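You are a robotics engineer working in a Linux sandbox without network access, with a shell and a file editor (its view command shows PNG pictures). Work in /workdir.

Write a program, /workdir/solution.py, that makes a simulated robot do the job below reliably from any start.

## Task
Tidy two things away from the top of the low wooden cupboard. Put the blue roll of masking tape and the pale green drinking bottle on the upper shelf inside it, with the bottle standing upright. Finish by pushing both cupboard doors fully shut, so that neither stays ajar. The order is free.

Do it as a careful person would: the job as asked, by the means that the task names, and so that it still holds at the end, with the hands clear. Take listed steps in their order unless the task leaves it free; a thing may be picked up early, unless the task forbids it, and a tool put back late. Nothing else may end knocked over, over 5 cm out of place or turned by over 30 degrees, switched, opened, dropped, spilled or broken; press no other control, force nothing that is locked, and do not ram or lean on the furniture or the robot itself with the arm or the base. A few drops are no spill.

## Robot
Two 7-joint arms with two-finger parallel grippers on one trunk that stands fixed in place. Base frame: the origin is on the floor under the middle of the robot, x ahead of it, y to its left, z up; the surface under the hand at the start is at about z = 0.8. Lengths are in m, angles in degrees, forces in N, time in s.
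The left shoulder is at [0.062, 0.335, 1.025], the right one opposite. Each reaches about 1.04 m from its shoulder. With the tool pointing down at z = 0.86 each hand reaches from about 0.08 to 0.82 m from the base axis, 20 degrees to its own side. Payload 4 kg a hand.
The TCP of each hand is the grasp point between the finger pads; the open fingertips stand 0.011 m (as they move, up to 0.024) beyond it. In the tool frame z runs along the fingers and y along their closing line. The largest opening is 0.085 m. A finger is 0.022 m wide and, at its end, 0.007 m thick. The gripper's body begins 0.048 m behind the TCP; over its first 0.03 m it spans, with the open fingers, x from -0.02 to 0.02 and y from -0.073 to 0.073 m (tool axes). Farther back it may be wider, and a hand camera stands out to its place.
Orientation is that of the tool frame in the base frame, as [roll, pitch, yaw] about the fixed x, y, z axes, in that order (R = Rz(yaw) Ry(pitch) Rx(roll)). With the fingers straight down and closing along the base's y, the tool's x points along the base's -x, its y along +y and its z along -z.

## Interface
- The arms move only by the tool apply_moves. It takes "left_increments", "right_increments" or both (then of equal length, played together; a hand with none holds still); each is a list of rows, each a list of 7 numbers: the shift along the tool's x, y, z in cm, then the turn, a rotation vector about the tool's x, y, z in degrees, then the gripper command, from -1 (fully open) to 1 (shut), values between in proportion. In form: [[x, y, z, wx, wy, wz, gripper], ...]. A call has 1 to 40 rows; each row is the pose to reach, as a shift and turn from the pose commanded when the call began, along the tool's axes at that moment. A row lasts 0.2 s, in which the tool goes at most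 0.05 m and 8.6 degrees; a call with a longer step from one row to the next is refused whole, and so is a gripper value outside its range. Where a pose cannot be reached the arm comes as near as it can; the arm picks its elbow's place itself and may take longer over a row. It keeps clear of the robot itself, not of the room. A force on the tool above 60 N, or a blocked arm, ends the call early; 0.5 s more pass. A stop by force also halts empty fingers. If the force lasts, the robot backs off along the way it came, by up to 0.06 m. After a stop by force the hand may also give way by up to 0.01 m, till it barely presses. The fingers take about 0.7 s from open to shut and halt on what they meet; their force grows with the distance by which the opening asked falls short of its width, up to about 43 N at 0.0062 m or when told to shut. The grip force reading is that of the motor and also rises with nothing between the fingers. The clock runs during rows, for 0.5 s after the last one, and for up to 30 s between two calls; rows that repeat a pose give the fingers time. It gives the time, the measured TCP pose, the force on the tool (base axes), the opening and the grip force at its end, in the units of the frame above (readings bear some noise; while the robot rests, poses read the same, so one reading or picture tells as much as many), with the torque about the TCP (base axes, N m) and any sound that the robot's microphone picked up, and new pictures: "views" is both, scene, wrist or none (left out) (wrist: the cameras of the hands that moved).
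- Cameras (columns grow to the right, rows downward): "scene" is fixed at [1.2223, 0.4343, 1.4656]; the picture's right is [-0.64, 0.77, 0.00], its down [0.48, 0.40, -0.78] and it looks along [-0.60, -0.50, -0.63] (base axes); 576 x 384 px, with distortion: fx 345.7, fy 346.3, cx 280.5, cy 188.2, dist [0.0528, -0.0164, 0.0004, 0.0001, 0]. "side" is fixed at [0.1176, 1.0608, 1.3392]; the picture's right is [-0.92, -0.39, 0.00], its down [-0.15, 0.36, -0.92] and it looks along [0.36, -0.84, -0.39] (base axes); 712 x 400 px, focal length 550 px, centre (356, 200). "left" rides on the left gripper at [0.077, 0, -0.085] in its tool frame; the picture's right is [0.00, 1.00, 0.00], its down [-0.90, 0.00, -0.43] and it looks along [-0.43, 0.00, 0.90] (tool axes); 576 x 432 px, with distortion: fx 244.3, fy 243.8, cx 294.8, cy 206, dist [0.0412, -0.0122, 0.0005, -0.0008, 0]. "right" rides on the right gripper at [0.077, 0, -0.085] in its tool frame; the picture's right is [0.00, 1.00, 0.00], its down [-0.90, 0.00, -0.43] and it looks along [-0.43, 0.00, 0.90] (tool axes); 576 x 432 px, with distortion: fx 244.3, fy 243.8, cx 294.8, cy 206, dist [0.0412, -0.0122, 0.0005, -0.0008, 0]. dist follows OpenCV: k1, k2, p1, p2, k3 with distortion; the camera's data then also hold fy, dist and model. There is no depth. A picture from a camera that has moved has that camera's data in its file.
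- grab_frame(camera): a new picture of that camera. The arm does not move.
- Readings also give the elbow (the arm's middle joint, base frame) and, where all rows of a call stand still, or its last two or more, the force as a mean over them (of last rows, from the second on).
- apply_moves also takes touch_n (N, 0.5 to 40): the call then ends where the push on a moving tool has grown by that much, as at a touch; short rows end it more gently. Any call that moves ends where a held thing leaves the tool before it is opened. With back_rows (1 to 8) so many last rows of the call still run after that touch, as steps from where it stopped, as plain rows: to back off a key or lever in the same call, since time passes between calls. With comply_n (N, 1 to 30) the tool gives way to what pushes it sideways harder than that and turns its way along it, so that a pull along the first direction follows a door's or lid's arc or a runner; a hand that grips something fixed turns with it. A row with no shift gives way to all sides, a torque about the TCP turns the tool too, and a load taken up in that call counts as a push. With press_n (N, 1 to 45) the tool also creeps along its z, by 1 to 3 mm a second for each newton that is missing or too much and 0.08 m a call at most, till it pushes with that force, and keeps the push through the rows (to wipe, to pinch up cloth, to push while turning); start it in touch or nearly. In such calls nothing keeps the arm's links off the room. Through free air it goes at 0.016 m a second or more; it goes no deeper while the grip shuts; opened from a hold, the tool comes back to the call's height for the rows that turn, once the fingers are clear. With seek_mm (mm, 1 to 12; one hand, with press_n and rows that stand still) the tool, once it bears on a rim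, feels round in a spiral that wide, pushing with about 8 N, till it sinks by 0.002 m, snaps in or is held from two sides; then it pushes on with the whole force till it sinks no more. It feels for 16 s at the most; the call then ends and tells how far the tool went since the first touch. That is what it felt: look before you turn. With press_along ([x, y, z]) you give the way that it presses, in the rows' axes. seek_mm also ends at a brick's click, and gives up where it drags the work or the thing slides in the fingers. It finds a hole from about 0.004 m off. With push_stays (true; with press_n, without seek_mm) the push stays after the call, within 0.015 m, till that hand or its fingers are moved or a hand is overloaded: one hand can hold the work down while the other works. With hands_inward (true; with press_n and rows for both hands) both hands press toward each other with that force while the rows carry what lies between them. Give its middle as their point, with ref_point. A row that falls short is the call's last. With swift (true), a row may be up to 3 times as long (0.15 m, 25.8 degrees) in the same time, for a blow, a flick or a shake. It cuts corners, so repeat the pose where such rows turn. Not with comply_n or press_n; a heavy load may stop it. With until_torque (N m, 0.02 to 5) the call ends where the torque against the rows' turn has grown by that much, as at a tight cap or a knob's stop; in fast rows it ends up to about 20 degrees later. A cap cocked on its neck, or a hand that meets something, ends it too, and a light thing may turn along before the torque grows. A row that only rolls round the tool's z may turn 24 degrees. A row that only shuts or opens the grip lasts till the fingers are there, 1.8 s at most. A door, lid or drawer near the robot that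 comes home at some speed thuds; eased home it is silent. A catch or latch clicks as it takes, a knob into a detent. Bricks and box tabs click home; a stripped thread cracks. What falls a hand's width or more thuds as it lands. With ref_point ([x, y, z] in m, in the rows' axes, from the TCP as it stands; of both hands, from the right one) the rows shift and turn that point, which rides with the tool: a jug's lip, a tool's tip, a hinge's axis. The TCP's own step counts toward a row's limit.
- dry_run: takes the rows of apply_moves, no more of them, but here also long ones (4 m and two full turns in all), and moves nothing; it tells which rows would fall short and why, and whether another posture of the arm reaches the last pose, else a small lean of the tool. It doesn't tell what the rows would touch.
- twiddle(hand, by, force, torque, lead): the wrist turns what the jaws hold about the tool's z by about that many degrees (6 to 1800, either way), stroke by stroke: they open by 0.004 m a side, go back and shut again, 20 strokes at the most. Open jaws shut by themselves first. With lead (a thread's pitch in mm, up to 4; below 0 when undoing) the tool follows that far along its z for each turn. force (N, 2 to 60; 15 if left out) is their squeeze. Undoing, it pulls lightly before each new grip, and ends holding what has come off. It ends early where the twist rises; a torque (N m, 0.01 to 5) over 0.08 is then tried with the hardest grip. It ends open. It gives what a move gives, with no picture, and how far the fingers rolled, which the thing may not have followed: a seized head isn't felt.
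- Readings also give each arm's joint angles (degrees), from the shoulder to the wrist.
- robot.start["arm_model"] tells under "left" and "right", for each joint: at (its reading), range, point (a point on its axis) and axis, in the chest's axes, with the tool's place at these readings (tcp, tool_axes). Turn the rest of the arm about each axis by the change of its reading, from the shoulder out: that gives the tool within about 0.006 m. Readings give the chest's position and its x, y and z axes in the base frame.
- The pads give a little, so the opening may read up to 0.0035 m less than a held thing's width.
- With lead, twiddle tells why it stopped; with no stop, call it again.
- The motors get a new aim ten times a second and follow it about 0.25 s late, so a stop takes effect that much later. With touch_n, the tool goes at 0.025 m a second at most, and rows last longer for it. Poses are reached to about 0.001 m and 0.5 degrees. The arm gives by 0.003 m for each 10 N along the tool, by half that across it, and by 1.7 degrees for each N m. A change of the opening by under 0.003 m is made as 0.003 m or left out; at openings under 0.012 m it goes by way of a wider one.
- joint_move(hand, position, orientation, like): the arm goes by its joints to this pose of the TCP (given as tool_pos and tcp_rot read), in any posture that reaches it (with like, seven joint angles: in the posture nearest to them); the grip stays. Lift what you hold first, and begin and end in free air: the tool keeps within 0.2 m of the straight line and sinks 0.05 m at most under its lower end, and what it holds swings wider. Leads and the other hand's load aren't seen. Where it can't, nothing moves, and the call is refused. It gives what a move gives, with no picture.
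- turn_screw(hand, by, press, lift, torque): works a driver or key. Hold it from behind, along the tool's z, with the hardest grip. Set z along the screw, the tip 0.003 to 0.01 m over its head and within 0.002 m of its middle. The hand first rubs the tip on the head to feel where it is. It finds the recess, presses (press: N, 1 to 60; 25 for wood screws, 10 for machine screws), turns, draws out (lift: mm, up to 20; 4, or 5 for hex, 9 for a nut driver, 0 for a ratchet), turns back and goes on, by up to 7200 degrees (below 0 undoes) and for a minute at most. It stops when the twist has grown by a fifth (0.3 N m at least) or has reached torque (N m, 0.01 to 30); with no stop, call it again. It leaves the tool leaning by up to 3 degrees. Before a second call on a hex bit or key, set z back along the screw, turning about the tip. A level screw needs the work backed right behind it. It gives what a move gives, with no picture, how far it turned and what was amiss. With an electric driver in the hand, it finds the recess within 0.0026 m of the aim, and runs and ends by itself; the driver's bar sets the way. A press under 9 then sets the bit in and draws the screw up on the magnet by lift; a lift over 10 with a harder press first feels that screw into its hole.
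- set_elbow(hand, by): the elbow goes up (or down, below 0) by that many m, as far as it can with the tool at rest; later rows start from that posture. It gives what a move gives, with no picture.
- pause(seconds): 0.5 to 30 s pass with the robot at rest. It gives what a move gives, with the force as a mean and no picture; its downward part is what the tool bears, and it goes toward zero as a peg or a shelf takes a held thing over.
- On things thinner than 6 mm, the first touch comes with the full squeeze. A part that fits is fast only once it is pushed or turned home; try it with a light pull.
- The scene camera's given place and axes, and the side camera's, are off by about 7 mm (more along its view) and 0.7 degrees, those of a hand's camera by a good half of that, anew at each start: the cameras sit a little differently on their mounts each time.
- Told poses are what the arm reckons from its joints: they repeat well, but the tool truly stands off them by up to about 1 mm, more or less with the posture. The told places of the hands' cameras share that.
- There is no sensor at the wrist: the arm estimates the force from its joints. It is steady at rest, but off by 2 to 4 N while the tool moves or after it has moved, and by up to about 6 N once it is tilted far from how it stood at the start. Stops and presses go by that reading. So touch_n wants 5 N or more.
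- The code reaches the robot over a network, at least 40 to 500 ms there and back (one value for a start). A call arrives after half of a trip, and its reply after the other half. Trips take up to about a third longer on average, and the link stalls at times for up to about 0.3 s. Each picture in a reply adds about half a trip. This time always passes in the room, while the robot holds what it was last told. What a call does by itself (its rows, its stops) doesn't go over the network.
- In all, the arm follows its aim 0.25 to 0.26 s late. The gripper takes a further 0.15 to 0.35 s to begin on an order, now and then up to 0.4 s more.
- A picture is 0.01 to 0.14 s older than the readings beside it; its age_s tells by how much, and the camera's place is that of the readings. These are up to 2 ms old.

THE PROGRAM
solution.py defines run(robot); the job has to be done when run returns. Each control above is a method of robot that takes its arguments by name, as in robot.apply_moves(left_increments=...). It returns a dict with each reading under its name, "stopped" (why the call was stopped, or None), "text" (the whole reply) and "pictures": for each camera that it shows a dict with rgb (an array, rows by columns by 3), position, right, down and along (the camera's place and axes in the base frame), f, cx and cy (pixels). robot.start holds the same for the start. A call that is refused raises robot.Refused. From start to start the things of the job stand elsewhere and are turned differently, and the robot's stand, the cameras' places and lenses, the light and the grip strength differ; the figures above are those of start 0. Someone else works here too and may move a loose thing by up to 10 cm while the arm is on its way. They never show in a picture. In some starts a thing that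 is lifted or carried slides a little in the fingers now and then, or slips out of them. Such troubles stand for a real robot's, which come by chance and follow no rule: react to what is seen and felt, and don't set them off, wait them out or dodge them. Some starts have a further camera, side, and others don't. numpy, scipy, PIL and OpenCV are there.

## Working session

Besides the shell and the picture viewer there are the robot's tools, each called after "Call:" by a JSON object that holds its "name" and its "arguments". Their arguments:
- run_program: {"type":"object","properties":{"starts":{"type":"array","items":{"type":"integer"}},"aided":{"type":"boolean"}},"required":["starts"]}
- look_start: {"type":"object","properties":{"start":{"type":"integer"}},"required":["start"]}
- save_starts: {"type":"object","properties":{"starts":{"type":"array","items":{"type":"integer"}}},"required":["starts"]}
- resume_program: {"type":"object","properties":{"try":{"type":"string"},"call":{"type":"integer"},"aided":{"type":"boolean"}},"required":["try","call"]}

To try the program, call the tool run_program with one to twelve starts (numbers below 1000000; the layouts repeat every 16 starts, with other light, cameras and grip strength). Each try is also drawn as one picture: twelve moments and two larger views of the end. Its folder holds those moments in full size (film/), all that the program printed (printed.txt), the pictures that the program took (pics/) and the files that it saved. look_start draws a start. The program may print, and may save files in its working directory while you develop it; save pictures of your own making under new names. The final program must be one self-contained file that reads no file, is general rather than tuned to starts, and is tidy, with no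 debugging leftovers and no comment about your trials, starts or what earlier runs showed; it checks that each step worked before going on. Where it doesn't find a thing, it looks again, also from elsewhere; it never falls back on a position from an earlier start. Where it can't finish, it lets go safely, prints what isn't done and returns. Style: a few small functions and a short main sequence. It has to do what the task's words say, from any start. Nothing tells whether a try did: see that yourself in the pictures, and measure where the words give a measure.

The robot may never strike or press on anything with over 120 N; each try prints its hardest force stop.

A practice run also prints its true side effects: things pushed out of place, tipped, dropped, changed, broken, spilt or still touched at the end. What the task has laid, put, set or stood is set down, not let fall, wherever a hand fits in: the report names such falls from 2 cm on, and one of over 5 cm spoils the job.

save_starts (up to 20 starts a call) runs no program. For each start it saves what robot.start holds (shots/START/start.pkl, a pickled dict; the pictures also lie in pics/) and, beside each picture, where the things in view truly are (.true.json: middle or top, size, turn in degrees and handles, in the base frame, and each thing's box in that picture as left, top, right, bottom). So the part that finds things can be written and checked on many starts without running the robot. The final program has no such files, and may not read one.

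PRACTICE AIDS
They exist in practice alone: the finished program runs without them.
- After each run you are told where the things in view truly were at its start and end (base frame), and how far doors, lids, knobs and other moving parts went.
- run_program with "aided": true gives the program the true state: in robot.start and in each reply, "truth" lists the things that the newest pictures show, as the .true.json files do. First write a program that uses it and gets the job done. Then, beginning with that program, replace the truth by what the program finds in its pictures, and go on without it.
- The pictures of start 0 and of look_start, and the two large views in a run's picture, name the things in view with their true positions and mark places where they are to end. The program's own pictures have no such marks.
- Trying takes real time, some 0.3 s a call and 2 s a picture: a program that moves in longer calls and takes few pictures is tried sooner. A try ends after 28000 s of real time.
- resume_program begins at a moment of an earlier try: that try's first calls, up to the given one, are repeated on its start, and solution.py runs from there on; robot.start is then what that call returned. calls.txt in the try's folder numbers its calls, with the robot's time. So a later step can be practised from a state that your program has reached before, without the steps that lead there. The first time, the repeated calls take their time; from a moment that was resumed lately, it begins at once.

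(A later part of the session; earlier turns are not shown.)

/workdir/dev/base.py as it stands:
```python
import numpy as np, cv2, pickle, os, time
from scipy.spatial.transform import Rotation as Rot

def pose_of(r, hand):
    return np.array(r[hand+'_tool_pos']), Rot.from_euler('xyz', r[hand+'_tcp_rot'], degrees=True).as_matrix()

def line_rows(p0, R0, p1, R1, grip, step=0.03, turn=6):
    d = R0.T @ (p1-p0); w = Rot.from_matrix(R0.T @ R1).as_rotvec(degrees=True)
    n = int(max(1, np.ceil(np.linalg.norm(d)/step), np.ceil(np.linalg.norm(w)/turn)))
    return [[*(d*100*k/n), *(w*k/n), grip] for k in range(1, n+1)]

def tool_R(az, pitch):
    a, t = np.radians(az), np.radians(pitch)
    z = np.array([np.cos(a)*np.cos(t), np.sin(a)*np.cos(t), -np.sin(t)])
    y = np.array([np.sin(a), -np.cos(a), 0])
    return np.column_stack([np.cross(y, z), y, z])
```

```bash
cd /workdir; cat > dev/kin.py <<'EOF'
import numpy as np
from scipy.spatial.transform import Rotation as Rot

class Arm:
    def __init__(s, start, hand):
        m = start['arm_model'][hand]
        C = np.array(start['chest axes']).T; c = np.array(start['chest position'])
        s.at = np.radians(m['at']); s.lim = np.radians(m['range'])
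        s.pt = np.array(m['point']) @ C.T + c
        s.ax = np.array(m['axis']) @ C.T; s.ax /= np.linalg.norm(s.ax, axis=1)[:, None]
        s.tcp = C @ m['tcp'] + c; s.R = C @ np.array(m['tool_axes']).T
    def fk(s, q):
        q = np.atleast_2d(q); n = len(q)
        R = np.tile(np.eye(3), (n, 1, 1)); t = np.zeros((n, 3)); P = []; A = []
        for j in range(7):
            P.append(R @ s.pt[j] + t); A.append(R @ s.ax[j])
            Rj = Rot.from_rotvec((q[:, j]-s.at[j])[:, None]*s.ax[j]).as_matrix()
            R = R @ Rj
            t = P[-1] - R @ s.pt[j]
        return R @ s.tcp + t, R @ s.R, np.stack(P, 1), np.stack(A, 1)
    def step(s, q, p, R, damp=1e-4, W=None):
        p0, R0, P, A = s.fk(q)
        e = np.concatenate([p-p0, Rot.from_matrix(R @ R0.transpose(0, 2, 1)).as_rotvec()], 1)
        J = np.concatenate([np.cross(A, p0[:, None]-P), A], 2).transpose(0, 2, 1)
        Jw = J if W is None else J*W
        dq = (Jw.transpose(0, 2, 1) @ np.linalg.solve(J @ Jw.transpose(0, 2, 1) + damp*np.eye(6), e[..., None]))[..., 0]
        return dq, e, J
EOF
cat > dev/t1.py <<'EOF'
import sys; sys.path.insert(0,'dev')
from kin import *; from base import *
np.set_printoptions(precision=1, suppress=True)
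st=pickle.load(open('shots/0/start.pkl','rb'))
arm=Arm(st,'left')
log=pickle.load(open('runs/002_start0/log.pkl','rb'))
prev=st
for hand,p1,R1,r in log:
    q0=np.radians(prev['left_joint angles']); q1=np.radians(r['left_joint angles'])
    pa,Ra,_,_=arm.fk(q0); pb,Rb,P,_=arm.fk(q1)
    q=q0[None].copy()
    for k in range(1,41):
        for it in range(2):
            dq,e,J=arm.step(q,pa+(pb-pa)*k/40,Rb); q+=dq
    print(np.degrees(q1), np.degrees(q[0]-q1), (pb[0]-r['left_tool_pos'])*1000, (P[0,3]-r['left_elbow'])*1000)
    prev=r
np.set_printoptions(precision=4, suppress=True)
for h in ['left','right']:
    a=Arm(st,h); p,R,P,A=a.fk(np.zeros(7)); print(p,R,P,A,sep='\n')
EOF
python3 dev/t1.py
```

```text
[ -2.9  12.3 -15.2  75.7   3.1  92.3 168.2] [ 1.  -0.1  1.3  0.  -0.3 -0.   0.3] [ 0.4  0.1 -0.1] [0.5 0.1 0.2]
[  1.5  36.6 -13.8  38.6   8.5 105.6 169.7] [ 0.3 -0.1  0.8  0.  -0.5 -0.   0.2] [-0.2  0.2 -0.4] [-0.3  0.2  0.4]
[ 24.5  49.1  -1.3  13.1   1.  117.4 155.1] [ -1.2   0.4 -10.8  -0.3   9.3   0.1  -1.5] [-0.2 -0.3  0.2] [-0.5  0.1  0.3]
[ 31.3  23.2  -3.3  78.3   1.5  78.5 145.3] [-0.3  0.  -0.5 -0.   0.2  0.  -0.2] [-0.  -0.2 -0. ] [ 0.1 -0.  -0.4]
[  9.5  11.8   1.1  75.7  -0.2  92.5 171.5] [ 1.6 -0.   2.1  0.1 -0.4  0.   0.4] [-0.2  0.2 -0.3] [-0.3  0.2 -0.6]
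[  7.9  35.6   3.8  39.3  -2.1 105.4 175. ] [-0.5  0.  -1.3 -0.   0.8 -0.  -0.4] [ 0.1 -0.2  0.3] [-0.4 -0.3 -0.4]
[ 24.3  49.1   2.3  12.6  -1.9 118.1 156. ] [ 0.2 -0.1  1.5  0.1 -1.3 -0.   0.2] [-0.   0.4  0.3] [0.2 0.2 0.1]
[ 30.4  23.   -4.4  78.6   1.8  78.1 145.3] [ 2.9 -0.2  4.4  0.1 -1.8 -0.   1.5] [0.4 0.  0.3] [ 0.1 -0.   0.2]
[ -5.1  48.4 -87.3  76.9  48.9  96.5 106.9] [ 35.6 -25.3  82.9   1.5 -47.1 -18.1  38.3] [ 0.1  0.3 -0.3] [ 0.1 -0.  -0.3]
[ -4.4  47.9 -87.   75.1  48.3  98.  107.2] [-0.   0.1 -0.1 -0.   0.1  0.1 -0.1] [-0.2 -0.4  0.2] [ 0.2 -0.  -0.2]
[-37.5  37.4 -94.8  74.3  38.8 105.2 133.3] [ 1.7  5.5 -8.1  0.   6.1  4.8 -6.1] [ 0.2  0.1 -0.2] [ 0.4  0.3 -0.2]
[-12.1  47.8 -75.2  37.3  51.7 115.  152.2] [-0.2  1.2 -4.5 -0.   3.7  1.3 -1.1] [-0.2 -0.4 -0.2] [ 0.8  0.5 -0.1]
[ 24.9  48.9   0.1  13.4   0.5 117.1 155.2] [ -5.1   4.4 -66.4  -1.3  59.2   3.4  -7.8] [ 0.1  0.5 -0. ] [0.1 0.5 0.3]
[ 30.5  23.   -4.2  78.5   1.4  78.3 145.6] [ 0.9 -0.1  1.3  0.  -0.5 -0.   0.5] [ 0.   0.1 -0.3] [0.1 0.5 0.3]
[ 11.5  11.9   3.6  75.6  -0.7  92.9 171.9] [-1.   0.  -1.3 -0.   0.3 -0.  -0.3] [-0.3  0.3  0.1] [-0.5  0.   0.2]
[  7.6  35.5   3.5  39.4  -2.  105.2 174.3] [ 0.6 -0.   1.5  0.  -0.9  0.   0.4] [-0.1 -0.2 -0.1] [0.3 0.2 0. ]
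[ 25.1  48.4   1.8  14.2  -1.3 116.7 155.6] [ 0.2 -0.   1.5  0.1 -1.3 -0.   0.2] [0.2 0.1 0.5] [0.4 0.6 0. ]
[ 32.   23.   -2.   78.5   0.7  78.4 146.1] [ 1.  -0.1  1.5  0.  -0.6 -0.   0.5] [-0.4  0.2 -0.8] [ 0.  -0.2  0. ]
[[0.0602 0.3288 2.0694]]
[[[-1.     -0.0003  0.0002]
  [ 0.0003 -1.      0.0001]
  [ 0.0002  0.0001  1.    ]]]
[[[0.0601 0.3301 0.8963]
  [0.06   0.3354 1.0247]
  [0.06   0.3418 1.2351]
  [0.06   0.3355 1.4455]
  [0.0601 0.3291 1.6539]
  [0.06   0.3289 1.7599]
  [0.0601 0.3288 1.9274]]]
[[[ 0.      0.     -1.    ]
  [ 0.0002  1.      0.    ]
  [-0.      0.      1.    ]
  [ 0.0003  1.      0.    ]
  [ 0.      0.      1.    ]
  [ 0.0004  1.     -0.0001]
  [ 0.0002  0.0001  1.    ]]]
[[ 0.0598 -0.3285  2.0694]]
[[[-1.     -0.0003 -0.    ]
  [ 0.0003 -1.      0.0001]
  [-0.      0.0001  1.    ]]]
[[[ 0.0599 -0.3299  0.8963]
  [ 0.0599 -0.3353  1.0247]
  [ 0.0599 -0.3417  1.2351]
  [ 0.0598 -0.3353  1.4455]
  [ 0.0598 -0.3289  1.654 ]
  [ 0.0598 -0.3287  1.7599]
  [ 0.0598 -0.3285  1.9273]]]
[[[ 0.      0.      1.    ]
  [ 0.0002  1.      0.    ]
  [-0.     -0.     -1.    ]
  [ 0.0003  1.     -0.    ]
  [-0.     -0.     -1.    ]
  [ 0.0003  1.      0.    ]
  [ 0.     -0.0001 -1.    ]]]
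```

```bash
cd /workdir; cat > dev/viz.py <<'EOF'
import numpy as np, cv2, pickle, json, glob
def load(i):
    s=pickle.load(open(f'/workdir/shots/{i}/start.pkl','rb'))
    th={}
    for f in glob.glob(f'/workdir/shots/{i}/pics/*.true.json'):
        for t in json.load(open(f))['things']: th[t['name']]=t
    return s,th
def cupframe(th):
    a=np.array(th['left store cupboard door']['pivot'][:2]); b=np.array(th['right store cupboard door']['pivot'][:2])
    yaw=np.radians(th['top store cupboard shelf']['yaw']+180)
    R=np.array([[np.cos(yaw),-np.sin(yaw),0],[np.sin(yaw),np.cos(yaw),0],[0,0,1]])
    return np.r_[(a+b)/2,0],R
def KD(p):
    return np.array([[p['f'],0,p['cx']],[0,p.get('fy',p['f']),p['cy']],[0,0,1.]]), np.array(p.get('dist',np.zeros(5)),float)
def proj(p,X):
    Rc=np.array([p['right'],p['down'],p['along']]); Y=(np.asarray(X,float)-p['position'])@Rc.T
    K,D=KD(p)
    uv=cv2.projectPoints(Y.reshape(-1,1,3),np.zeros(3),np.zeros(3),K,D)[0].reshape(-1,2)
    uv[(Y[:,2]<0.02)|(np.hypot(Y[:,0],Y[:,1])>1.8*Y[:,2])]=np.nan
    return uv
def ray(p,uv):
    K,D=KD(p); n=cv2.undistortPoints(np.array(uv,float).reshape(-1,1,2),K,D).reshape(-1,2)
    return np.c_[n,np.ones(len(n))]@np.array([p['right'],p['down'],p['along']])
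def onz(p,uv,z):
    d=ray(p,uv); return p['position']+d*((z-p['position'][2])/d[:,2])[:,None]
def boxedges(lo,hi):
    import itertools
    c=np.array(list(itertools.product(*zip(lo,hi)))); E=[]
    for i in range(8):
        for b in (1,2,4):
            if not i&b: E.append((c[i],c[i|b]))
    return E
def draw(img,p,edges,S,col=(0,255,0)):
    for a,b in edges:
        uv=proj(p,np.linspace(a,b,30))
        uv=(uv+0.5)*S-0.5
        for u,v in zip(uv[:-1],uv[1:]):
            if np.isfinite(u).all() and np.isfinite(v).all(): cv2.line(img,tuple(np.round(u*16).astype(int)),tuple(np.round(v*16).astype(int)),col,1,cv2.LINE_AA,4)
def up(p,S): return cv2.resize(np.ascontiguousarray(p['rgb']),None,fx=S,fy=S,interpolation=cv2.INTER_CUBIC)
def save(n,img): cv2.imwrite(f'/workdir/pics/{n}.png',img[...,::-1])
def loadpic(path):
    p=json.load(open(path+'.json')); 
    for k in ('position','right','down','along'): p[k]=np.array(p[k])
    p['rgb']=cv2.imread(path+'.png')[...,::-1].copy(); return p
EOF
cat > dev/t2.py <<'EOF'
import sys; sys.path.insert(0,'dev')
from viz import *
np.set_printoptions(precision=3, suppress=True)
for i in range(16):
    s,th=load(i); O,R=cupframe(th)
    f=lambda x:(np.array(x)-O)@R
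    print(i,'O',O[:2],'yaw',round(np.degrees(np.arctan2(R[1,0],R[0,0]))),'robot',f([0,0,0])[:2],'shelf',f(th['top store cupboard shelf']['top']),'bottle',f(th['green drinking bottle']['centre'])[:2],'tape',f(th['masking tape']['centre'])[:2])
s,th=load(0); O,R=cupframe(th); p=s['pictures']['right']
print((onz(p,[[50,3],[366,6],[333,380],[179,379]],0.8)-O)@R)
s,th=load(2); O,R=cupframe(th); p=s['pictures']['right']
print((onz(p,[[116,18],[415,20],[222,376]],0.8)-O)@R)
s,th=load(4); O,R=cupframe(th); p=s['pictures']['scene']
save('a',up(p,3))
s,th=load(9); O,R=cupframe(th); p=s['pictures']['scene']
save('b',up(p,3))
EOF
python3 dev/t2.py
```

```text
0 O [ 0.649 -0.228] yaw 0 robot [-0.65   0.228] shelf [ 0.001 -0.217  0.449] bottle [-0.195 -0.074] tape [-0.24  -0.296]
1 O [0.727 0.263] yaw 45 robot [-0.7    0.328] shelf [ 0.    -0.217  0.449] bottle [ 0.112 -0.101] tape [-0.159 -0.099]
2 O [ 0.7   -0.278] yaw 0 robot [-0.7    0.278] shelf [ 0.    -0.217  0.449] bottle [-0.098 -0.201] tape [-0.272 -0.151]
3 O [0.692 0.369] yaw 45 robot [-0.75   0.228] shelf [ 0.    -0.217  0.449] bottle [-0.216 -0.095] tape [-0.319 -0.339]
4 O [0.692 0.299] yaw 45 robot [-0.7    0.278] shelf [-0.    -0.217  0.449] bottle [ 0.022 -0.319] tape [-0.271 -0.166]
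5 O [ 0.649 -0.228] yaw 0 robot [-0.65   0.228] shelf [ 0.001 -0.217  0.449] bottle [-0.153 -0.175] tape [-0.155 -0.351]
6 O [ 0.649 -0.228] yaw 0 robot [-0.65   0.228] shelf [ 0.001 -0.217  0.449] bottle [-0.133 -0.208] tape [-0.285 -0.247]
7 O [0.692 0.299] yaw 45 robot [-0.7    0.278] shelf [-0.    -0.217  0.449] bottle [-0.336 -0.052] tape [-0.283 -0.36 ]
8 O [0.727 0.263] yaw 45 robot [-0.7    0.328] shelf [ 0.    -0.217  0.449] bottle [-0.366 -0.133] tape [-0.183 -0.3  ]
9 O [0.692 0.369] yaw 45 robot [-0.75   0.228] shelf [ 0.    -0.217  0.449] bottle [-0.153 -0.06 ] tape [-0.304 -0.304]
10 O [0.692 0.299] yaw 45 robot [-0.7    0.278] shelf [-0.    -0.217  0.449] bottle [-0.145 -0.05 ] tape [-0.198 -0.321]
11 O [0.727 0.334] yaw 45 robot [-0.75   0.278] shelf [ 0.    -0.217  0.449] bottle [-0.148 -0.054] tape [-0.109 -0.325]
12 O [0.692 0.298] yaw 45 robot [-0.7    0.278] shelf [ 0.    -0.217  0.449] bottle [-0.2  -0.14] tape [-0.338 -0.186]
13 O [ 0.649 -0.228] yaw 0 robot [-0.65   0.228] shelf [ 0.001 -0.217  0.449] bottle [-0.11  -0.054] tape [-0.031 -0.257]
14 O [ 0.7   -0.228] yaw 0 robot [-0.7    0.228] shelf [ 0.    -0.217  0.449] bottle [-0.354 -0.164] tape [-0.302 -0.339]
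15 O [ 0.649 -0.228] yaw 0 robot [-0.65   0.228] shelf [ 0.001 -0.217  0.449] bottle [-0.202 -0.081] tape [-0.291 -0.252]
[[-0.398 -0.419  0.8  ]
 [-0.397 -0.025  0.8  ]
 [ 0.394 -0.015  0.8  ]
 [ 0.384 -0.418  0.8  ]]
[[-0.395 -0.417  0.8  ]
 [-0.394 -0.024  0.8  ]
 [ 0.386 -0.379  0.8  ]]
```

View /workdir/pics/a.png

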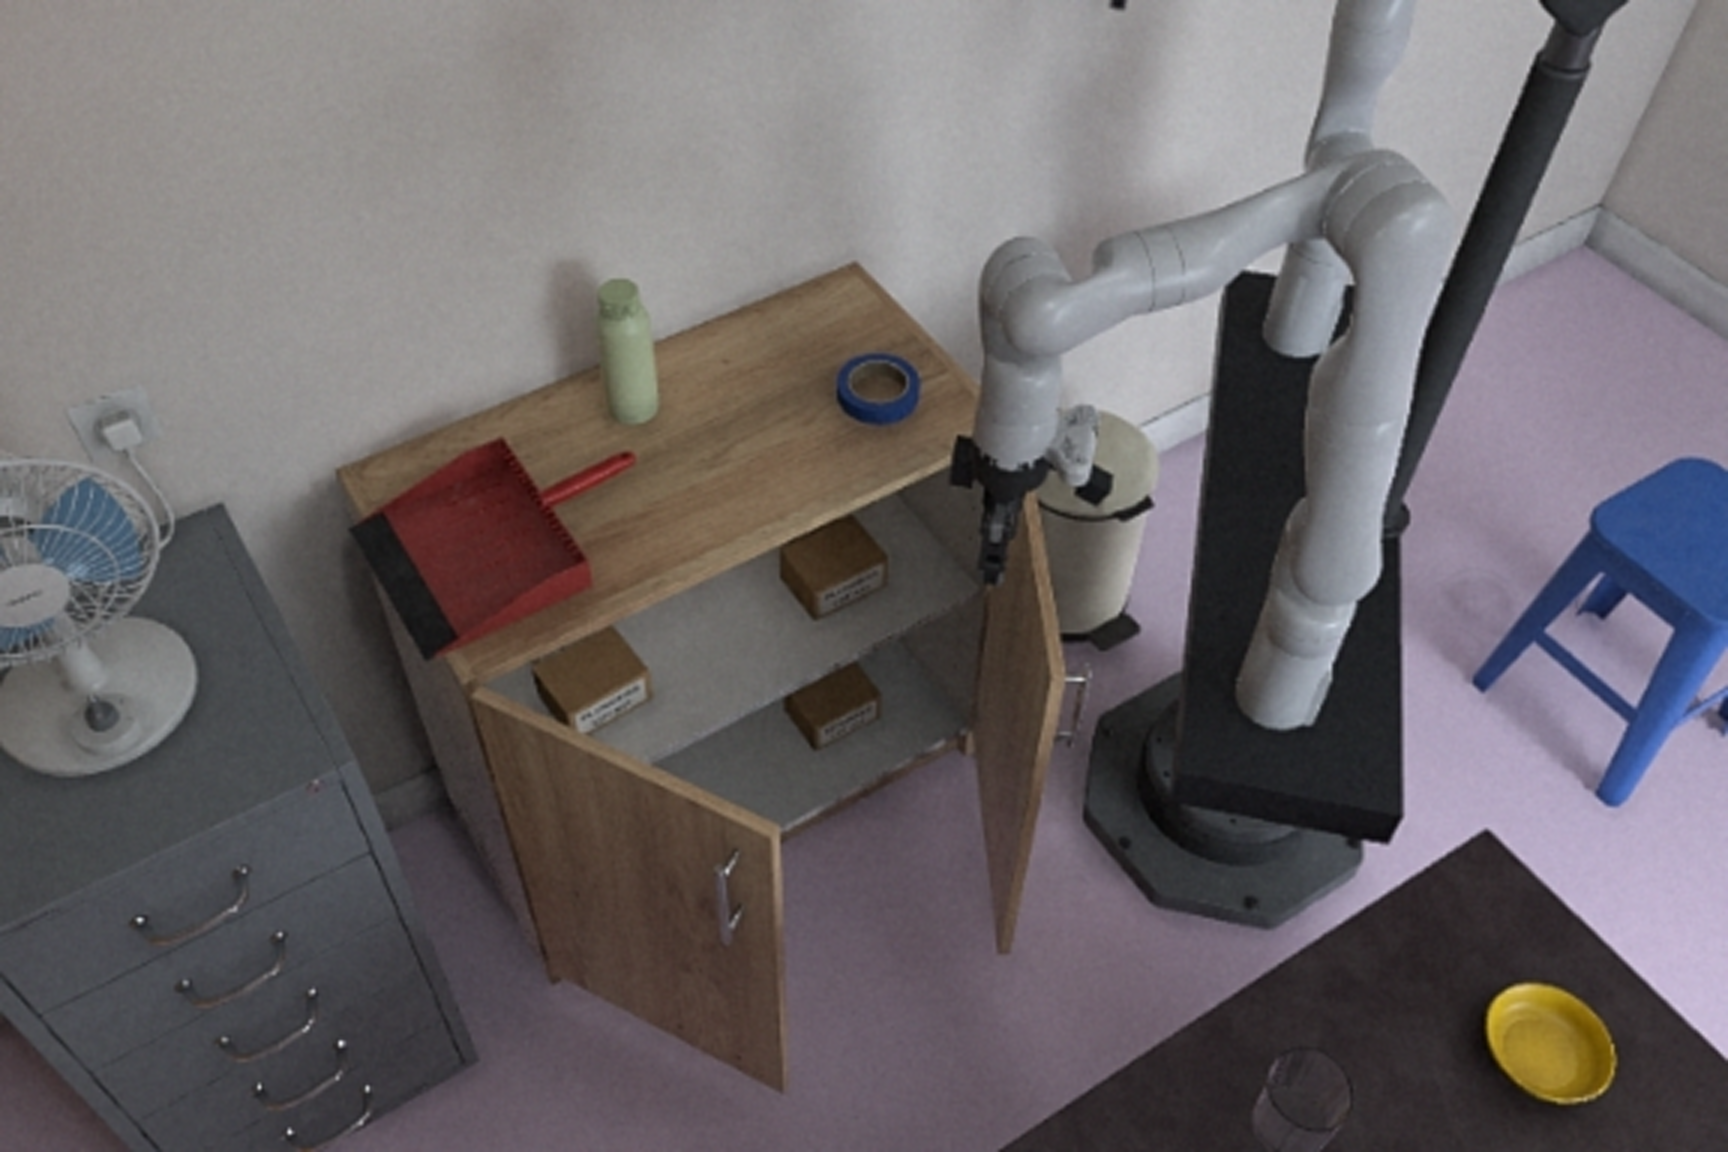

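```bash
cd /workdir; cat dev/base.py dev/kin.py > solution.py; cat >> solution.py <<'EOF'

def cupframe(truth):
    th={t['name']:t for t in truth}
    a=np.array(th['left store cupboard door']['pivot'][:2]); b=np.array(th['right store cupboard door']['pivot'][:2])
    yaw=np.radians(th['top store cupboard shelf']['yaw']+180)
    R=np.array([[np.cos(yaw),-np.sin(yaw),0],[np.sin(yaw),np.cos(yaw),0],[0,0,1]])
    return np.r_[(a+b)/2,0],R

def run(robot):
    r = robot.start
    O, C = cupframe(r['truth'])
    log = []
    def jm(hand, p, R, like):
        nonlocal r
        r = robot.joint_move(hand=hand, position=[float(v) for v in p], orientation=[float(v) for v in Rot.from_matrix(R).as_euler('xyz', degrees=True)], like=like)
        print('jm', hand, r['clock'], r[hand+'_tool_pos'], r[hand+'_tcp_rot'], r[hand+'_joint angles'], r[hand+'_elbow'], r['stopped'])
    def go(hand, p1, R1, grip=-1, **kw):
        nonlocal r
        p0, R0 = pose_of(r, hand)
        rows = line_rows(p0, R0, np.array(p1), R1, grip)
        r = robot.apply_moves(**{hand+'_increments': [[float(v) for v in x] for x in rows]}, **kw)
        log.append((hand, p1, R1, {k: v for k, v in r.items() if k != 'pictures'}))
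        print(hand, len(rows), r['clock'], r[hand+'_tool_pos'], r[hand+'_tcp_rot'], r[hand+'_joint angles'], r[hand+'_elbow'], r['stopped'])
    W = lambda x: O + C @ np.array(x)
    jm('left', W([-0.1, 0.05, 1.2]), C @ tool_R(-70, 45), [20, 10, 0, 80, 0, 50, 0])
    robot.grab_frame(camera='left')
    go('left', W([0.0, 0.25, 1.1]), C @ tool_R(-70, 45), views='wrist')
    go('left', W([0.0, 0.2, 0.9]), C @ tool_R(-80, 25), views='wrist')
    go('left', W([0.0, 0.1, 0.7]), C @ tool_R(-90, 25), views='both')
    robot.grab_frame(camera='side')
    go('left', W([0.0, 0.0, 0.62]), C @ tool_R(-90, 25), views='both')
    robot.grab_frame(camera='side')
    go('left', W([0.0, 0.15, 0.7]), C @ tool_R(-90, 25))
    go('left', W([0.0, 0.2, 1.05]), C @ tool_R(-80, 25))
    go('left', [0.55, 0.2, 1.15], tool_R(0, 80))
    jm('right', [0.5, -0.15, 1.2], tool_R(80, -20), [20, 30, 0, 80, 0, 50, 0])
    robot.grab_frame(camera='right')
    go('left', [0.55, 0.2, 1.15], tool_R(0, 90))
    robot.grab_frame(camera='right')
    go('left', [0.55, 0.2, 1.15], tool_R(90, 90))
    robot.grab_frame(camera='right')
    go('left', [0.55, 0.2, 1.15], tool_R(-45, 90))
    go('left', [0.55, 0.2, 1.15], tool_R(-90, 90), grip=1)
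    robot.pause(seconds=1)
    robot.grab_frame(camera='right')
    go('left', [0.55, 0.2, 1.15], tool_R(0, 90), grip=1, views='wrist')
    robot.grab_frame(camera='right')
    pickle.dump(log, open('log.pkl', 'wb'))
EOF
```

```text
(no output)
```

Call:
{"name": "run_program", "arguments": {"starts": [1], "aided": true}}

```text
start 1: the program crashed; ended at 24 s after 12 calls; force stops 0; side effects: none; picture: runs/003_start1/film.png
truly, at the start (base frame, m): masking tape middle [0.684, 0.08, 0.812], turned 11.0 degrees; top store cupboard shelf top [0.88, 0.11, 0.449], turned -135.0 degrees; green drinking bottle middle [0.877, 0.271, 0.899], turned 43.0 degrees; left store cupboard door middle [0.814, 0.588, 0.441], turned to 60.0 degrees (shut 0.0, open 108.0); right store cupboard door middle [0.402, 0.176, 0.441], turned to 60.0 degrees (shut 0.0, open 108.0)
truly, at the end (base frame, m): masking tape middle [0.684, 0.08, 0.812], turned 11.0 degrees; top store cupboard shelf top [0.88, 0.11, 0.449], turned -135.0 degrees; green drinking bottle middle [0.877, 0.271, 0.899], turned 43.0 degrees; left store cupboard door middle [0.814, 0.588, 0.441], turned to 60.0 degrees (shut 0.0, open 108.0); right store cupboard door middle [0.402, 0.176, 0.441], turned to 60.0 degrees (shut 0.0, open 108.0); bottle cap middle [0.877, 0.271, 0.99], turned 43.0 degrees
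truly, parts that move: left store cupboard door turns from 0 (shut) to 108 (open) degrees: 60 at the start, 60 to 60 on the way, 60 at the end; right store cupboard door turns from 0 (shut) to 108 (open) degrees: 60 at the start, 60 to 60 on the way, 60 at the end
jm left 6.6 [0.6204, 0.2278, 1.2001] [-179.5, -45.0, -25.4] [-11.6, 7.2, -15.2, 87.4, -19.4, 44.6, 31.3] [0.1091, 0.346, 1.442] None
left 9 9.2 [0.5489, 0.4395, 1.0987] [179.7, -45.0, -24.8] [-38.9, 9.1, -4.5, 104.0, -49.3, 52.5, 85.7] [0.1079, 0.3758, 1.44] None
left 7 11.4 [0.5849, 0.4033, 0.8995] [179.8, -65.2, -34.6] [-51.4, 45.2, -17.9, 120.2, -96.4, 49.7, 164.4] [0.2409, 0.566, 1.3219] None
left 8 13.8 [0.655, 0.3338, 0.7001] [179.5, -64.8, -44.5] [-38.2, 75.6, -16.0, 98.3, -97.2, 48.5, 174.9] [0.377, 0.5859, 1.1309] None
left 5 15.7 [0.727, 0.2628, 0.6205] [-180.0, -65.3, -45.2] [-27.4, 88.0, -18.3, 81.5, -102.6, 44.9, 173.5] [0.4309, 0.528, 1.0411] None
left 6 17.6 [0.6203, 0.3689, 0.7009] [-179.6, -65.0, -45.2] [-37.6, 73.9, -5.9, 101.3, -96.9, 58.7, 175.6] [0.3771, 0.5809, 1.142] None
left 12 20.6 [0.5867, 0.404, 1.05] [-179.9, -64.4, -35.3] [-41.2, 23.1, -3.8, 113.6, -82.0, 59.1, 130.8] [0.18, 0.4421, 1.4119] None
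left 11 24.2 [0.5493, 0.1999, 1.1511] [179.8, -10.5, 0.2] [29.1, 19.5, 20.2, 65.2, -4.8, 86.1, -10.9] [0.1869, 0.2659, 1.4209] None
Traceback (most recent call last):
  File "solution.py", line 79, in run
    jm('right', [0.5, -0.15, 1.2], tool_R(80, -20), [20, 30, 0, 80, 0, 50, 0])
    ~~^^^^^^^^^^^^^^^^^^^^^^^^^^^^^^^^^^^^^^^^^^^^^^^^^^^^^^^^^^^^^^^^^^^^^^^^
  File "solution.py", line 58, in jm
    r = robot.joint_move(hand=hand, position=[float(v) for v in p], orientation=[float(v) for v in Rot.from_matrix(R).as_euler('xyz', degrees=True)], like=like)
Refused: it found no way there; nothing moved
```

```bash
cd /workdir; ls runs/003_start1/pics; cat > dev/mont.py <<'EOF'
import sys
from PIL import Image
out=sys.argv[1]; cols=int(sys.argv[2]); fs=sys.argv[3:]
ims=[Image.open(f).convert('RGB') for f in fs]
w=max(i.size[0] for i in ims); h=max(i.size[1] for i in ims)
M=Image.new('RGB',(w*cols,h*((len(ims)+cols-1)//cols)))
for k,im in enumerate(ims): M.paste(im,((k%cols)*w,(k//cols)*h))
M.save('/workdir/pics/'+out+'.png')
EOF
python3 dev/mont.py a 3 $(ls runs/003_start1/pics/*.png | grep -v 000_)
```

```text
000_left.json
000_left.png
000_right.json
000_right.png
000_scene.json
000_scene.png
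000_side.json
000_side.png
003_left.json
003_left.png
004_left.json
004_left.png
005_left.json
005_left.png
006_left.json
006_left.png
006_scene.json
006_scene.png
007_side.json
007_side.png
008_left.json
008_left.png
008_scene.json
008_scene.png
009_side.json
009_side.png
```

View /workdir/pics/a.png

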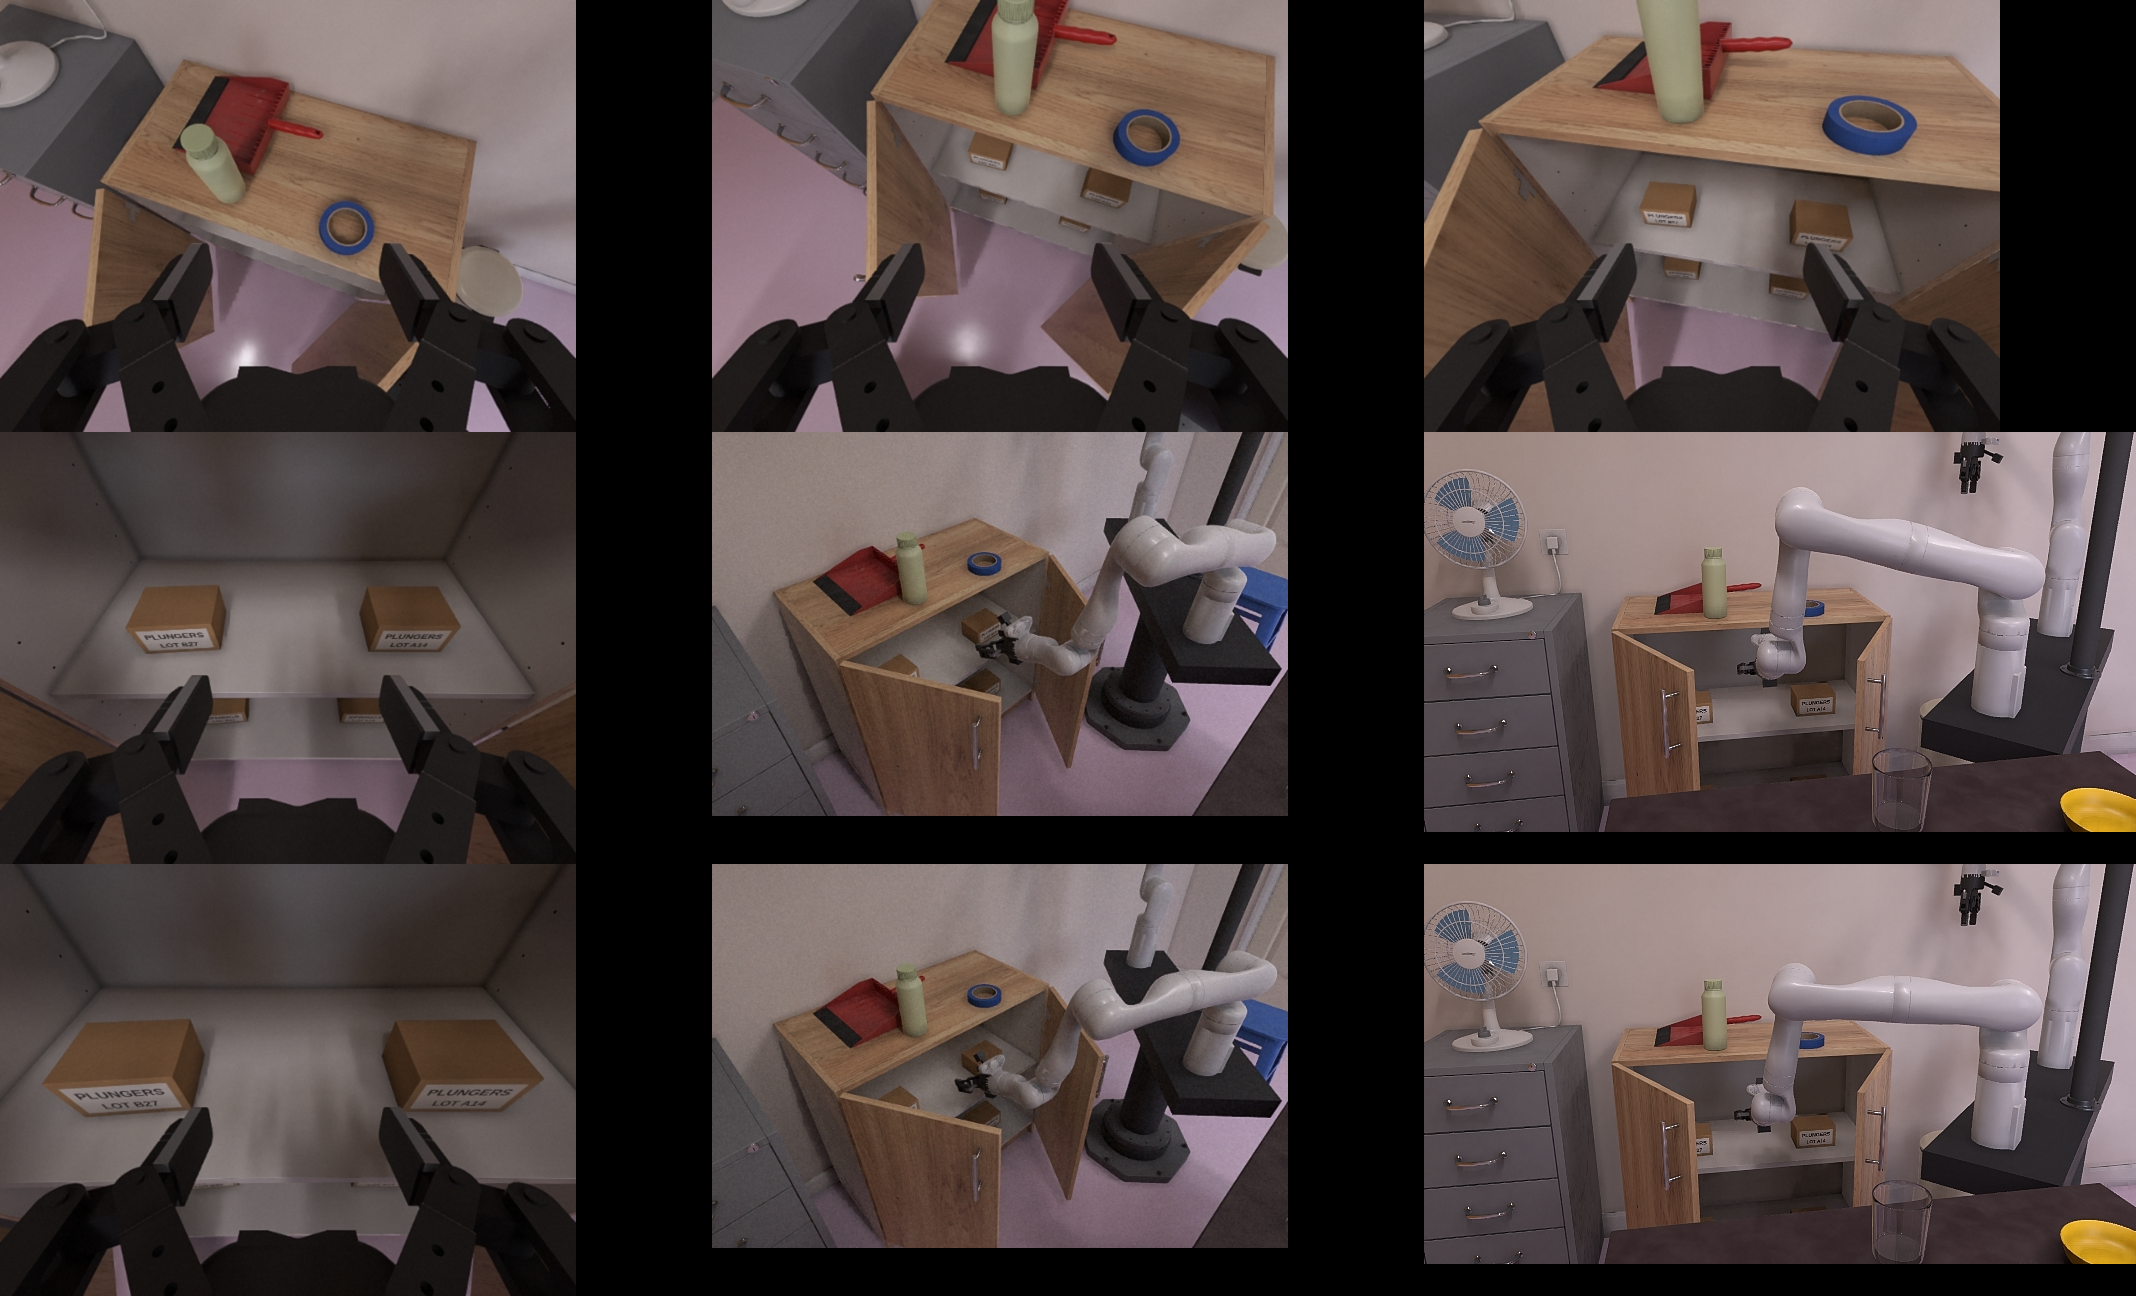

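```bash
cd /workdir; cat >> dev/kin.py <<'EOF'

def ik_many(arm, p, R, n=200, seed=0):
    rng=np.random.default_rng(seed)
    q=rng.uniform(arm.lim[:,0]*0.8,arm.lim[:,1]*0.8,(n,7))
    for it in range(60):
        dq,e,J=arm.step(q,p,R,damp=1e-3)
        dq*=np.minimum(1,0.5/np.abs(dq).max(1))[:,None]
        q=q+dq
        q[:,::2]=(q[:,::2]+np.pi)%(2*np.pi)-np.pi
        q=np.clip(q,arm.lim[:,0],arm.lim[:,1])
    ok=np.linalg.norm(e,axis=1)<1e-3
    return q[ok]
EOF
cat > dev/t3.py <<'EOF'
import sys; sys.path.insert(0,'dev')
from kin import *; from base import *
np.set_printoptions(precision=2, suppress=True)
st=pickle.load(open('shots/1/start.pkl','rb'))
arm=Arm(st,'right')
q=ik_many(arm,np.array([0.5,0.02,1.17]),tool_R(70,-15))
_,_,P,_=arm.fk(q)
o=np.argsort(-P[:,3,2])[:12]
for i in o: print(np.degrees(q[i]).round(),P[i,3],P[i,5])
print(st['right_joint angles'])
EOF
python3 dev/t3.py
```

```text
[ 13.  32.   2. 125.  55. -94. -20.] [ 0.28 -0.29  1.38] [ 0.4  -0.26  1.09]
[ 11.  32.  -1. 125.  56. -92. -19.] [ 0.28 -0.29  1.38] [ 0.4  -0.26  1.09]
[  10.   32.   -2.  125. -124.   92.  162.] [ 0.28 -0.3   1.38] [ 0.4  -0.26  1.09]
[  10.   32.   -2.  125. -124.   92.  162.] [ 0.28 -0.3   1.38] [ 0.4  -0.26  1.09]
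[  17.   32.    8.  126. -125.   96.  159.] [ 0.28 -0.27  1.38] [ 0.4  -0.26  1.09]
[   8.   33.   -5.  125. -124.   91.  162.] [ 0.28 -0.3   1.38] [ 0.4  -0.26  1.09]
[  7.  33.  -6. 125.  56. -90. -17.] [ 0.28 -0.31  1.38] [ 0.4  -0.26  1.09]
[ 19.  32.  10. 125.  54. -97. -22.] [ 0.28 -0.26  1.38] [ 0.4  -0.26  1.09]
[ 19.  32.  10. 125.  54. -97. -22.] [ 0.28 -0.26  1.38] [ 0.4  -0.26  1.09]
[ 20.  32.  12. 126.  54. -98. -23.] [ 0.27 -0.26  1.38] [ 0.4  -0.26  1.09]
[ 20.  32.  12. 126.  54. -98. -23.] [ 0.27 -0.26  1.38] [ 0.4  -0.26  1.09]
[  21.   32.   13.  126. -126.   98.  157.] [ 0.27 -0.25  1.38] [ 0.4  -0.26  1.09]
[14.4, 4.8, 39.1, 84.0, -3.0, 92.3, -155.7]
```

```bash
cd /workdir; python3 - <<'EOF'
s=open('solution.py').read()
a=s.index("    jm('left', W([-0.1"); b=s.index("    pickle.dump(log")
s=s[:a]+'''    jm('left', [0.5, 0.35, 1.1], tool_R(0, 90), [0, 20, 0, 80, 0, 80, 0])
    jm('right', [0.5, 0.0, 1.15], tool_R(80, -25), [11, 32, 0, 125, 56, -92, -19])
    robot.grab_frame(camera='right')
    go('left', [0.5, 0.35, 1.1], tool_R(90, 90))
    robot.grab_frame(camera='right')
    go('left', [0.5, 0.35, 1.1], tool_R(0, 90), grip=1)
    robot.grab_frame(camera='right')
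    go('left', [0.5, 0.35, 1.1], tool_R(-90, 90), grip=1, views='wrist')
    robot.grab_frame(camera='right')
    go('left', [0.5, 0.35, 1.1], tool_R(-160, 90), grip=-1)
    robot.grab_frame(camera='right')
'''+s[b:]
open('solution.py','w').write(s)
EOF
```

```text
(no output)
```

Call:
{"name": "run_program", "arguments": {"starts": [1], "aided": true}}

```text
start 1: the program crashed; ended at 8 s after 2 calls; force stops 0; side effects: none; picture: runs/004_start1/film.png
truly, at the start (base frame, m): masking tape middle [0.684, 0.08, 0.812], turned 11.0 degrees; top store cupboard shelf top [0.88, 0.11, 0.449], turned -135.0 degrees; green drinking bottle middle [0.877, 0.271, 0.899], turned 43.0 degrees; left store cupboard door middle [0.814, 0.588, 0.441], turned to 60.0 degrees (shut 0.0, open 108.0); right store cupboard door middle [0.402, 0.176, 0.441], turned to 60.0 degrees (shut 0.0, open 108.0)
truly, at the end (base frame, m): masking tape middle [0.684, 0.08, 0.812], turned 11.0 degrees; top store cupboard shelf top [0.88, 0.11, 0.449], turned -135.0 degrees; green drinking bottle middle [0.877, 0.271, 0.899], turned 43.0 degrees; left store cupboard door middle [0.814, 0.588, 0.441], turned to 60.0 degrees (shut 0.0, open 108.0); right store cupboard door middle [0.402, 0.176, 0.441], turned to 60.0 degrees (shut 0.0, open 108.0); bottle cap middle [0.877, 0.271, 0.99], turned 43.0 degrees
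truly, parts that move: left store cupboard door turns from 0 (shut) to 108 (open) degrees: 60 at the start, 60 to 60 on the way, 60 at the end; right store cupboard door turns from 0 (shut) to 108 (open) degrees: 60 at the start, 60 to 60 on the way, 60 at the end
jm left 8.0 [0.5006, 0.3503, 1.0996] [-179.9, -0.2, 0.2] [-2.1, 17.4, 1.0, 75.7, -0.2, 86.7, 2.8] [0.1861, 0.34, 1.426] None
Traceback (most recent call last):
  File "solution.py", line 69, in run
    jm('right', [0.5, 0.0, 1.15], tool_R(80, -25), [11, 32, 0, 125, 56, -92, -19])
    ~~^^^^^^^^^^^^^^^^^^^^^^^^^^^^^^^^^^^^^^^^^^^^^^^^^^^^^^^^^^^^^^^^^^^^^^^^^^^^
  File "solution.py", line 58, in jm
    r = robot.joint_move(hand=hand, position=[float(v) for v in p], orientation=[float(v) for v in Rot.from_matrix(R).as_euler('xyz', degrees=True)], like=like)
Refused: it found no way there; nothing moved
```

```bash
cd /workdir; python3 - <<'EOF'
s=open('solution.py').read()
s=s.replace("""    jm('right', [0.5, 0.0, 1.15], tool_R(80, -25), [11, 32, 0, 125, 56, -92, -19])
""","""    arm = Arm(robot.start, 'right')
    def jpath(q1, n):
        q0 = np.array(r['right_joint angles'])
        for k in range(1, n+1):
            q = q0 + (np.array(q1)-q0)*k/n
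            p, R, _, _ = arm.fk(np.radians(q))
            print(q, p)
            jm('right', p[0], R[0], [float(v) for v in q])
    jpath([11, 5, 0, 100, 56, -60, -19], 4)
    jpath([11, 32, 0, 125, 56, -92, -19], 2)
    go('right', [0.5, 0.0, 1.15], tool_R(80, -25))
""")
open('solution.py','w').write(s)
EOF
```

```text
(no output)
```

Call:
{"name": "run_program", "arguments": {"starts": [1], "aided": true}}

```text
start 1: the program crashed; ended at 21 s after 7 calls; force stops 1, the hardest at 60 N; side effects: none; picture: runs/005_start1/film.png
truly, at the start (base frame, m): masking tape middle [0.684, 0.08, 0.812], turned 11.0 degrees; top store cupboard shelf top [0.88, 0.11, 0.449], turned -135.0 degrees; green drinking bottle middle [0.877, 0.271, 0.899], turned 43.0 degrees; left store cupboard door middle [0.814, 0.588, 0.441], turned to 60.0 degrees (shut 0.0, open 108.0); right store cupboard door middle [0.402, 0.176, 0.441], turned to 60.0 degrees (shut 0.0, open 108.0)
truly, at the end (base frame, m): masking tape middle [0.684, 0.08, 0.812], turned 11.0 degrees; top store cupboard shelf top [0.88, 0.11, 0.449], turned -135.0 degrees; green drinking bottle middle [0.877, 0.271, 0.899], turned 43.0 degrees; left store cupboard door middle [0.814, 0.588, 0.441], turned to 60.0 degrees (shut 0.0, open 108.0); right store cupboard door middle [0.402, 0.176, 0.441], turned to 60.0 degrees (shut 0.0, open 108.0); bottle cap middle [0.877, 0.271, 0.99], turned 43.0 degrees
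truly, parts that move: left store cupboard door turns from 0 (shut) to 108 (open) degrees: 60 at the start, 60 to 60 on the way, 60 at the end; right store cupboard door turns from 0 (shut) to 108 (open) degrees: 60 at the start, 60 to 60 on the way, 60 at the end
.2, -138.1] [18.2, 1.6, 32.3, 92.0, 14.8, 62.3, -128.8] [0.0768, -0.331, 1.4449] stopped (right hand): the arm was blocked (hand on something outside); the commanded pose is now the measured one
[ 12.7    4.9   19.55  92.    26.5   16.2  -87.35] [[ 0.68854333 -0.43360346  1.29721048]]
jm right 12.4 [0.4903, -0.508, 1.1562] [-147.5, -4.8, -128.7] [19.2, 0.1, 30.1, 95.2, 21.4, 58.8, -123.4] [0.066, -0.3352, 1.446] stopped (right hand): the arm was blocked (hand on something outside); the commanded pose is now the measured one
[ 11.85    4.95    9.775  96.     41.25  -21.9   -53.175] [[ 0.70127916 -0.22294129  1.4140016 ]]
jm right 14.3 [0.5043, -0.5042, 1.1657] [-142.7, -12.4, -117.2] [20.0, -2.0, 27.1, 98.9, 28.5, 52.9, -116.9] [0.052, -0.34, 1.4451] stopped (right hand): the arm was blocked (hand on something outside); the commanded pose is now the measured one
[ 11.   5.   0. 100.  56. -60. -19.] [[ 0.53605657 -0.00983165  1.46688586]]
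jm right 16.6 [0.5717, -0.465, 1.2026] [-132.4, -22.6, -98.8] [21.2, -2.4, 24.5, 101.3, 34.4, 37.0, -104.6] [0.0479, -0.3411, 1.4448] stopped (right hand): the force on the tool passed its limit at 60 N (the readings are from after the stop); the commanded pose is now the measured one
[ 16.1   14.8   12.25 113.15  45.2  -27.5  -61.8 ] [[ 0.68538122 -0.1735538   1.14568487]]
jm right 20.7 [0.6855, -0.1733, 1.1452] [-129.4, -61.4, -31.1] [18.6, 14.9, 15.1, 113.2, 45.6, -27.7, -62.8] [0.166, -0.2999, 1.4309] None
[ 11.  32.   0. 125.  56. -92. -19.] [[0.50199987 0.01838191 1.16955287]]
Traceback (most recent call last):
  File "solution.py", line 78, in run
    jpath([11, 32, 0, 125, 56, -92, -19], 2)
    ~~~~~^^^^^^^^^^^^^^^^^^^^^^^^^^^^^^^^^^^
  File "solution.py", line 76, in jpath
    jm('right', p[0], R[0], [float(v) for v in q])
    ~~^^^^^^^^^^^^^^^^^^^^^^^^^^^^^^^^^^^^^^^^^^^^
  File "solution.py", line 58, in jm
    r = robot.joint_move(hand=hand, position=[float(v) for v in p], orientation=[float(v) for v in Rot.from_matrix(R).as_euler('xyz', degrees=True)], like=like)
Refused: it found no way there; nothing moved
```

```bash
cd /workdir; python3 - <<'EOF'
s=open('solution.py').read()
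a=s.index("    jm('left', [0.5, 0.35"); b=s.index("    pickle.dump(log")
s=s[:a]+'''    cam = r['pictures']['side']
    p = cam['position'] + 0.5*cam['along']
    p[2] = 0.83
    print(p, cam['along'])
    az = np.degrees(np.arctan2(cam['along'][1], cam['along'][0]))
    go('left', [p[0], p[1], 1.1], tool_R(180, 90))
    jm('left', [p[0], p[1], 1.1], tool_R(az, 90), [0, 20, 0, 80, 0, 80, -60])
    go('left', p, tool_R(az, 90))
    robot.grab_frame(camera='side')
    go('left', p, tool_R(az+90, 90))
    robot.grab_frame(camera='side')
    go('left', p, tool_R(az+180, 90), grip=1, views='wrist')
    robot.grab_frame(camera='side')
    go('left', p, tool_R(az+90, 90), grip=0)
    go('left', p, tool_R(az, 90), grip=0)
    go('left', p, tool_R(az-90, 90), grip=1)
    robot.grab_frame(camera='side')
'''+s[b:]
open('solution.py','w').write(s)
EOF
python3 -c "
import json; d=json.load(open('shots/2/pics/000_side.json')); print(d)"
```

```text
{'position': [0.295, 0.7829, 1.0605], 'right': [-0.9515, -0.3078, 0.0], 'down': [-0.0826, 0.2553, -0.9633], 'along': [0.2965, -0.9166, -0.2683], 'f': 454.3, 'cx': 356.0, 'cy': 200.0, 'age_s': 0.085}
```

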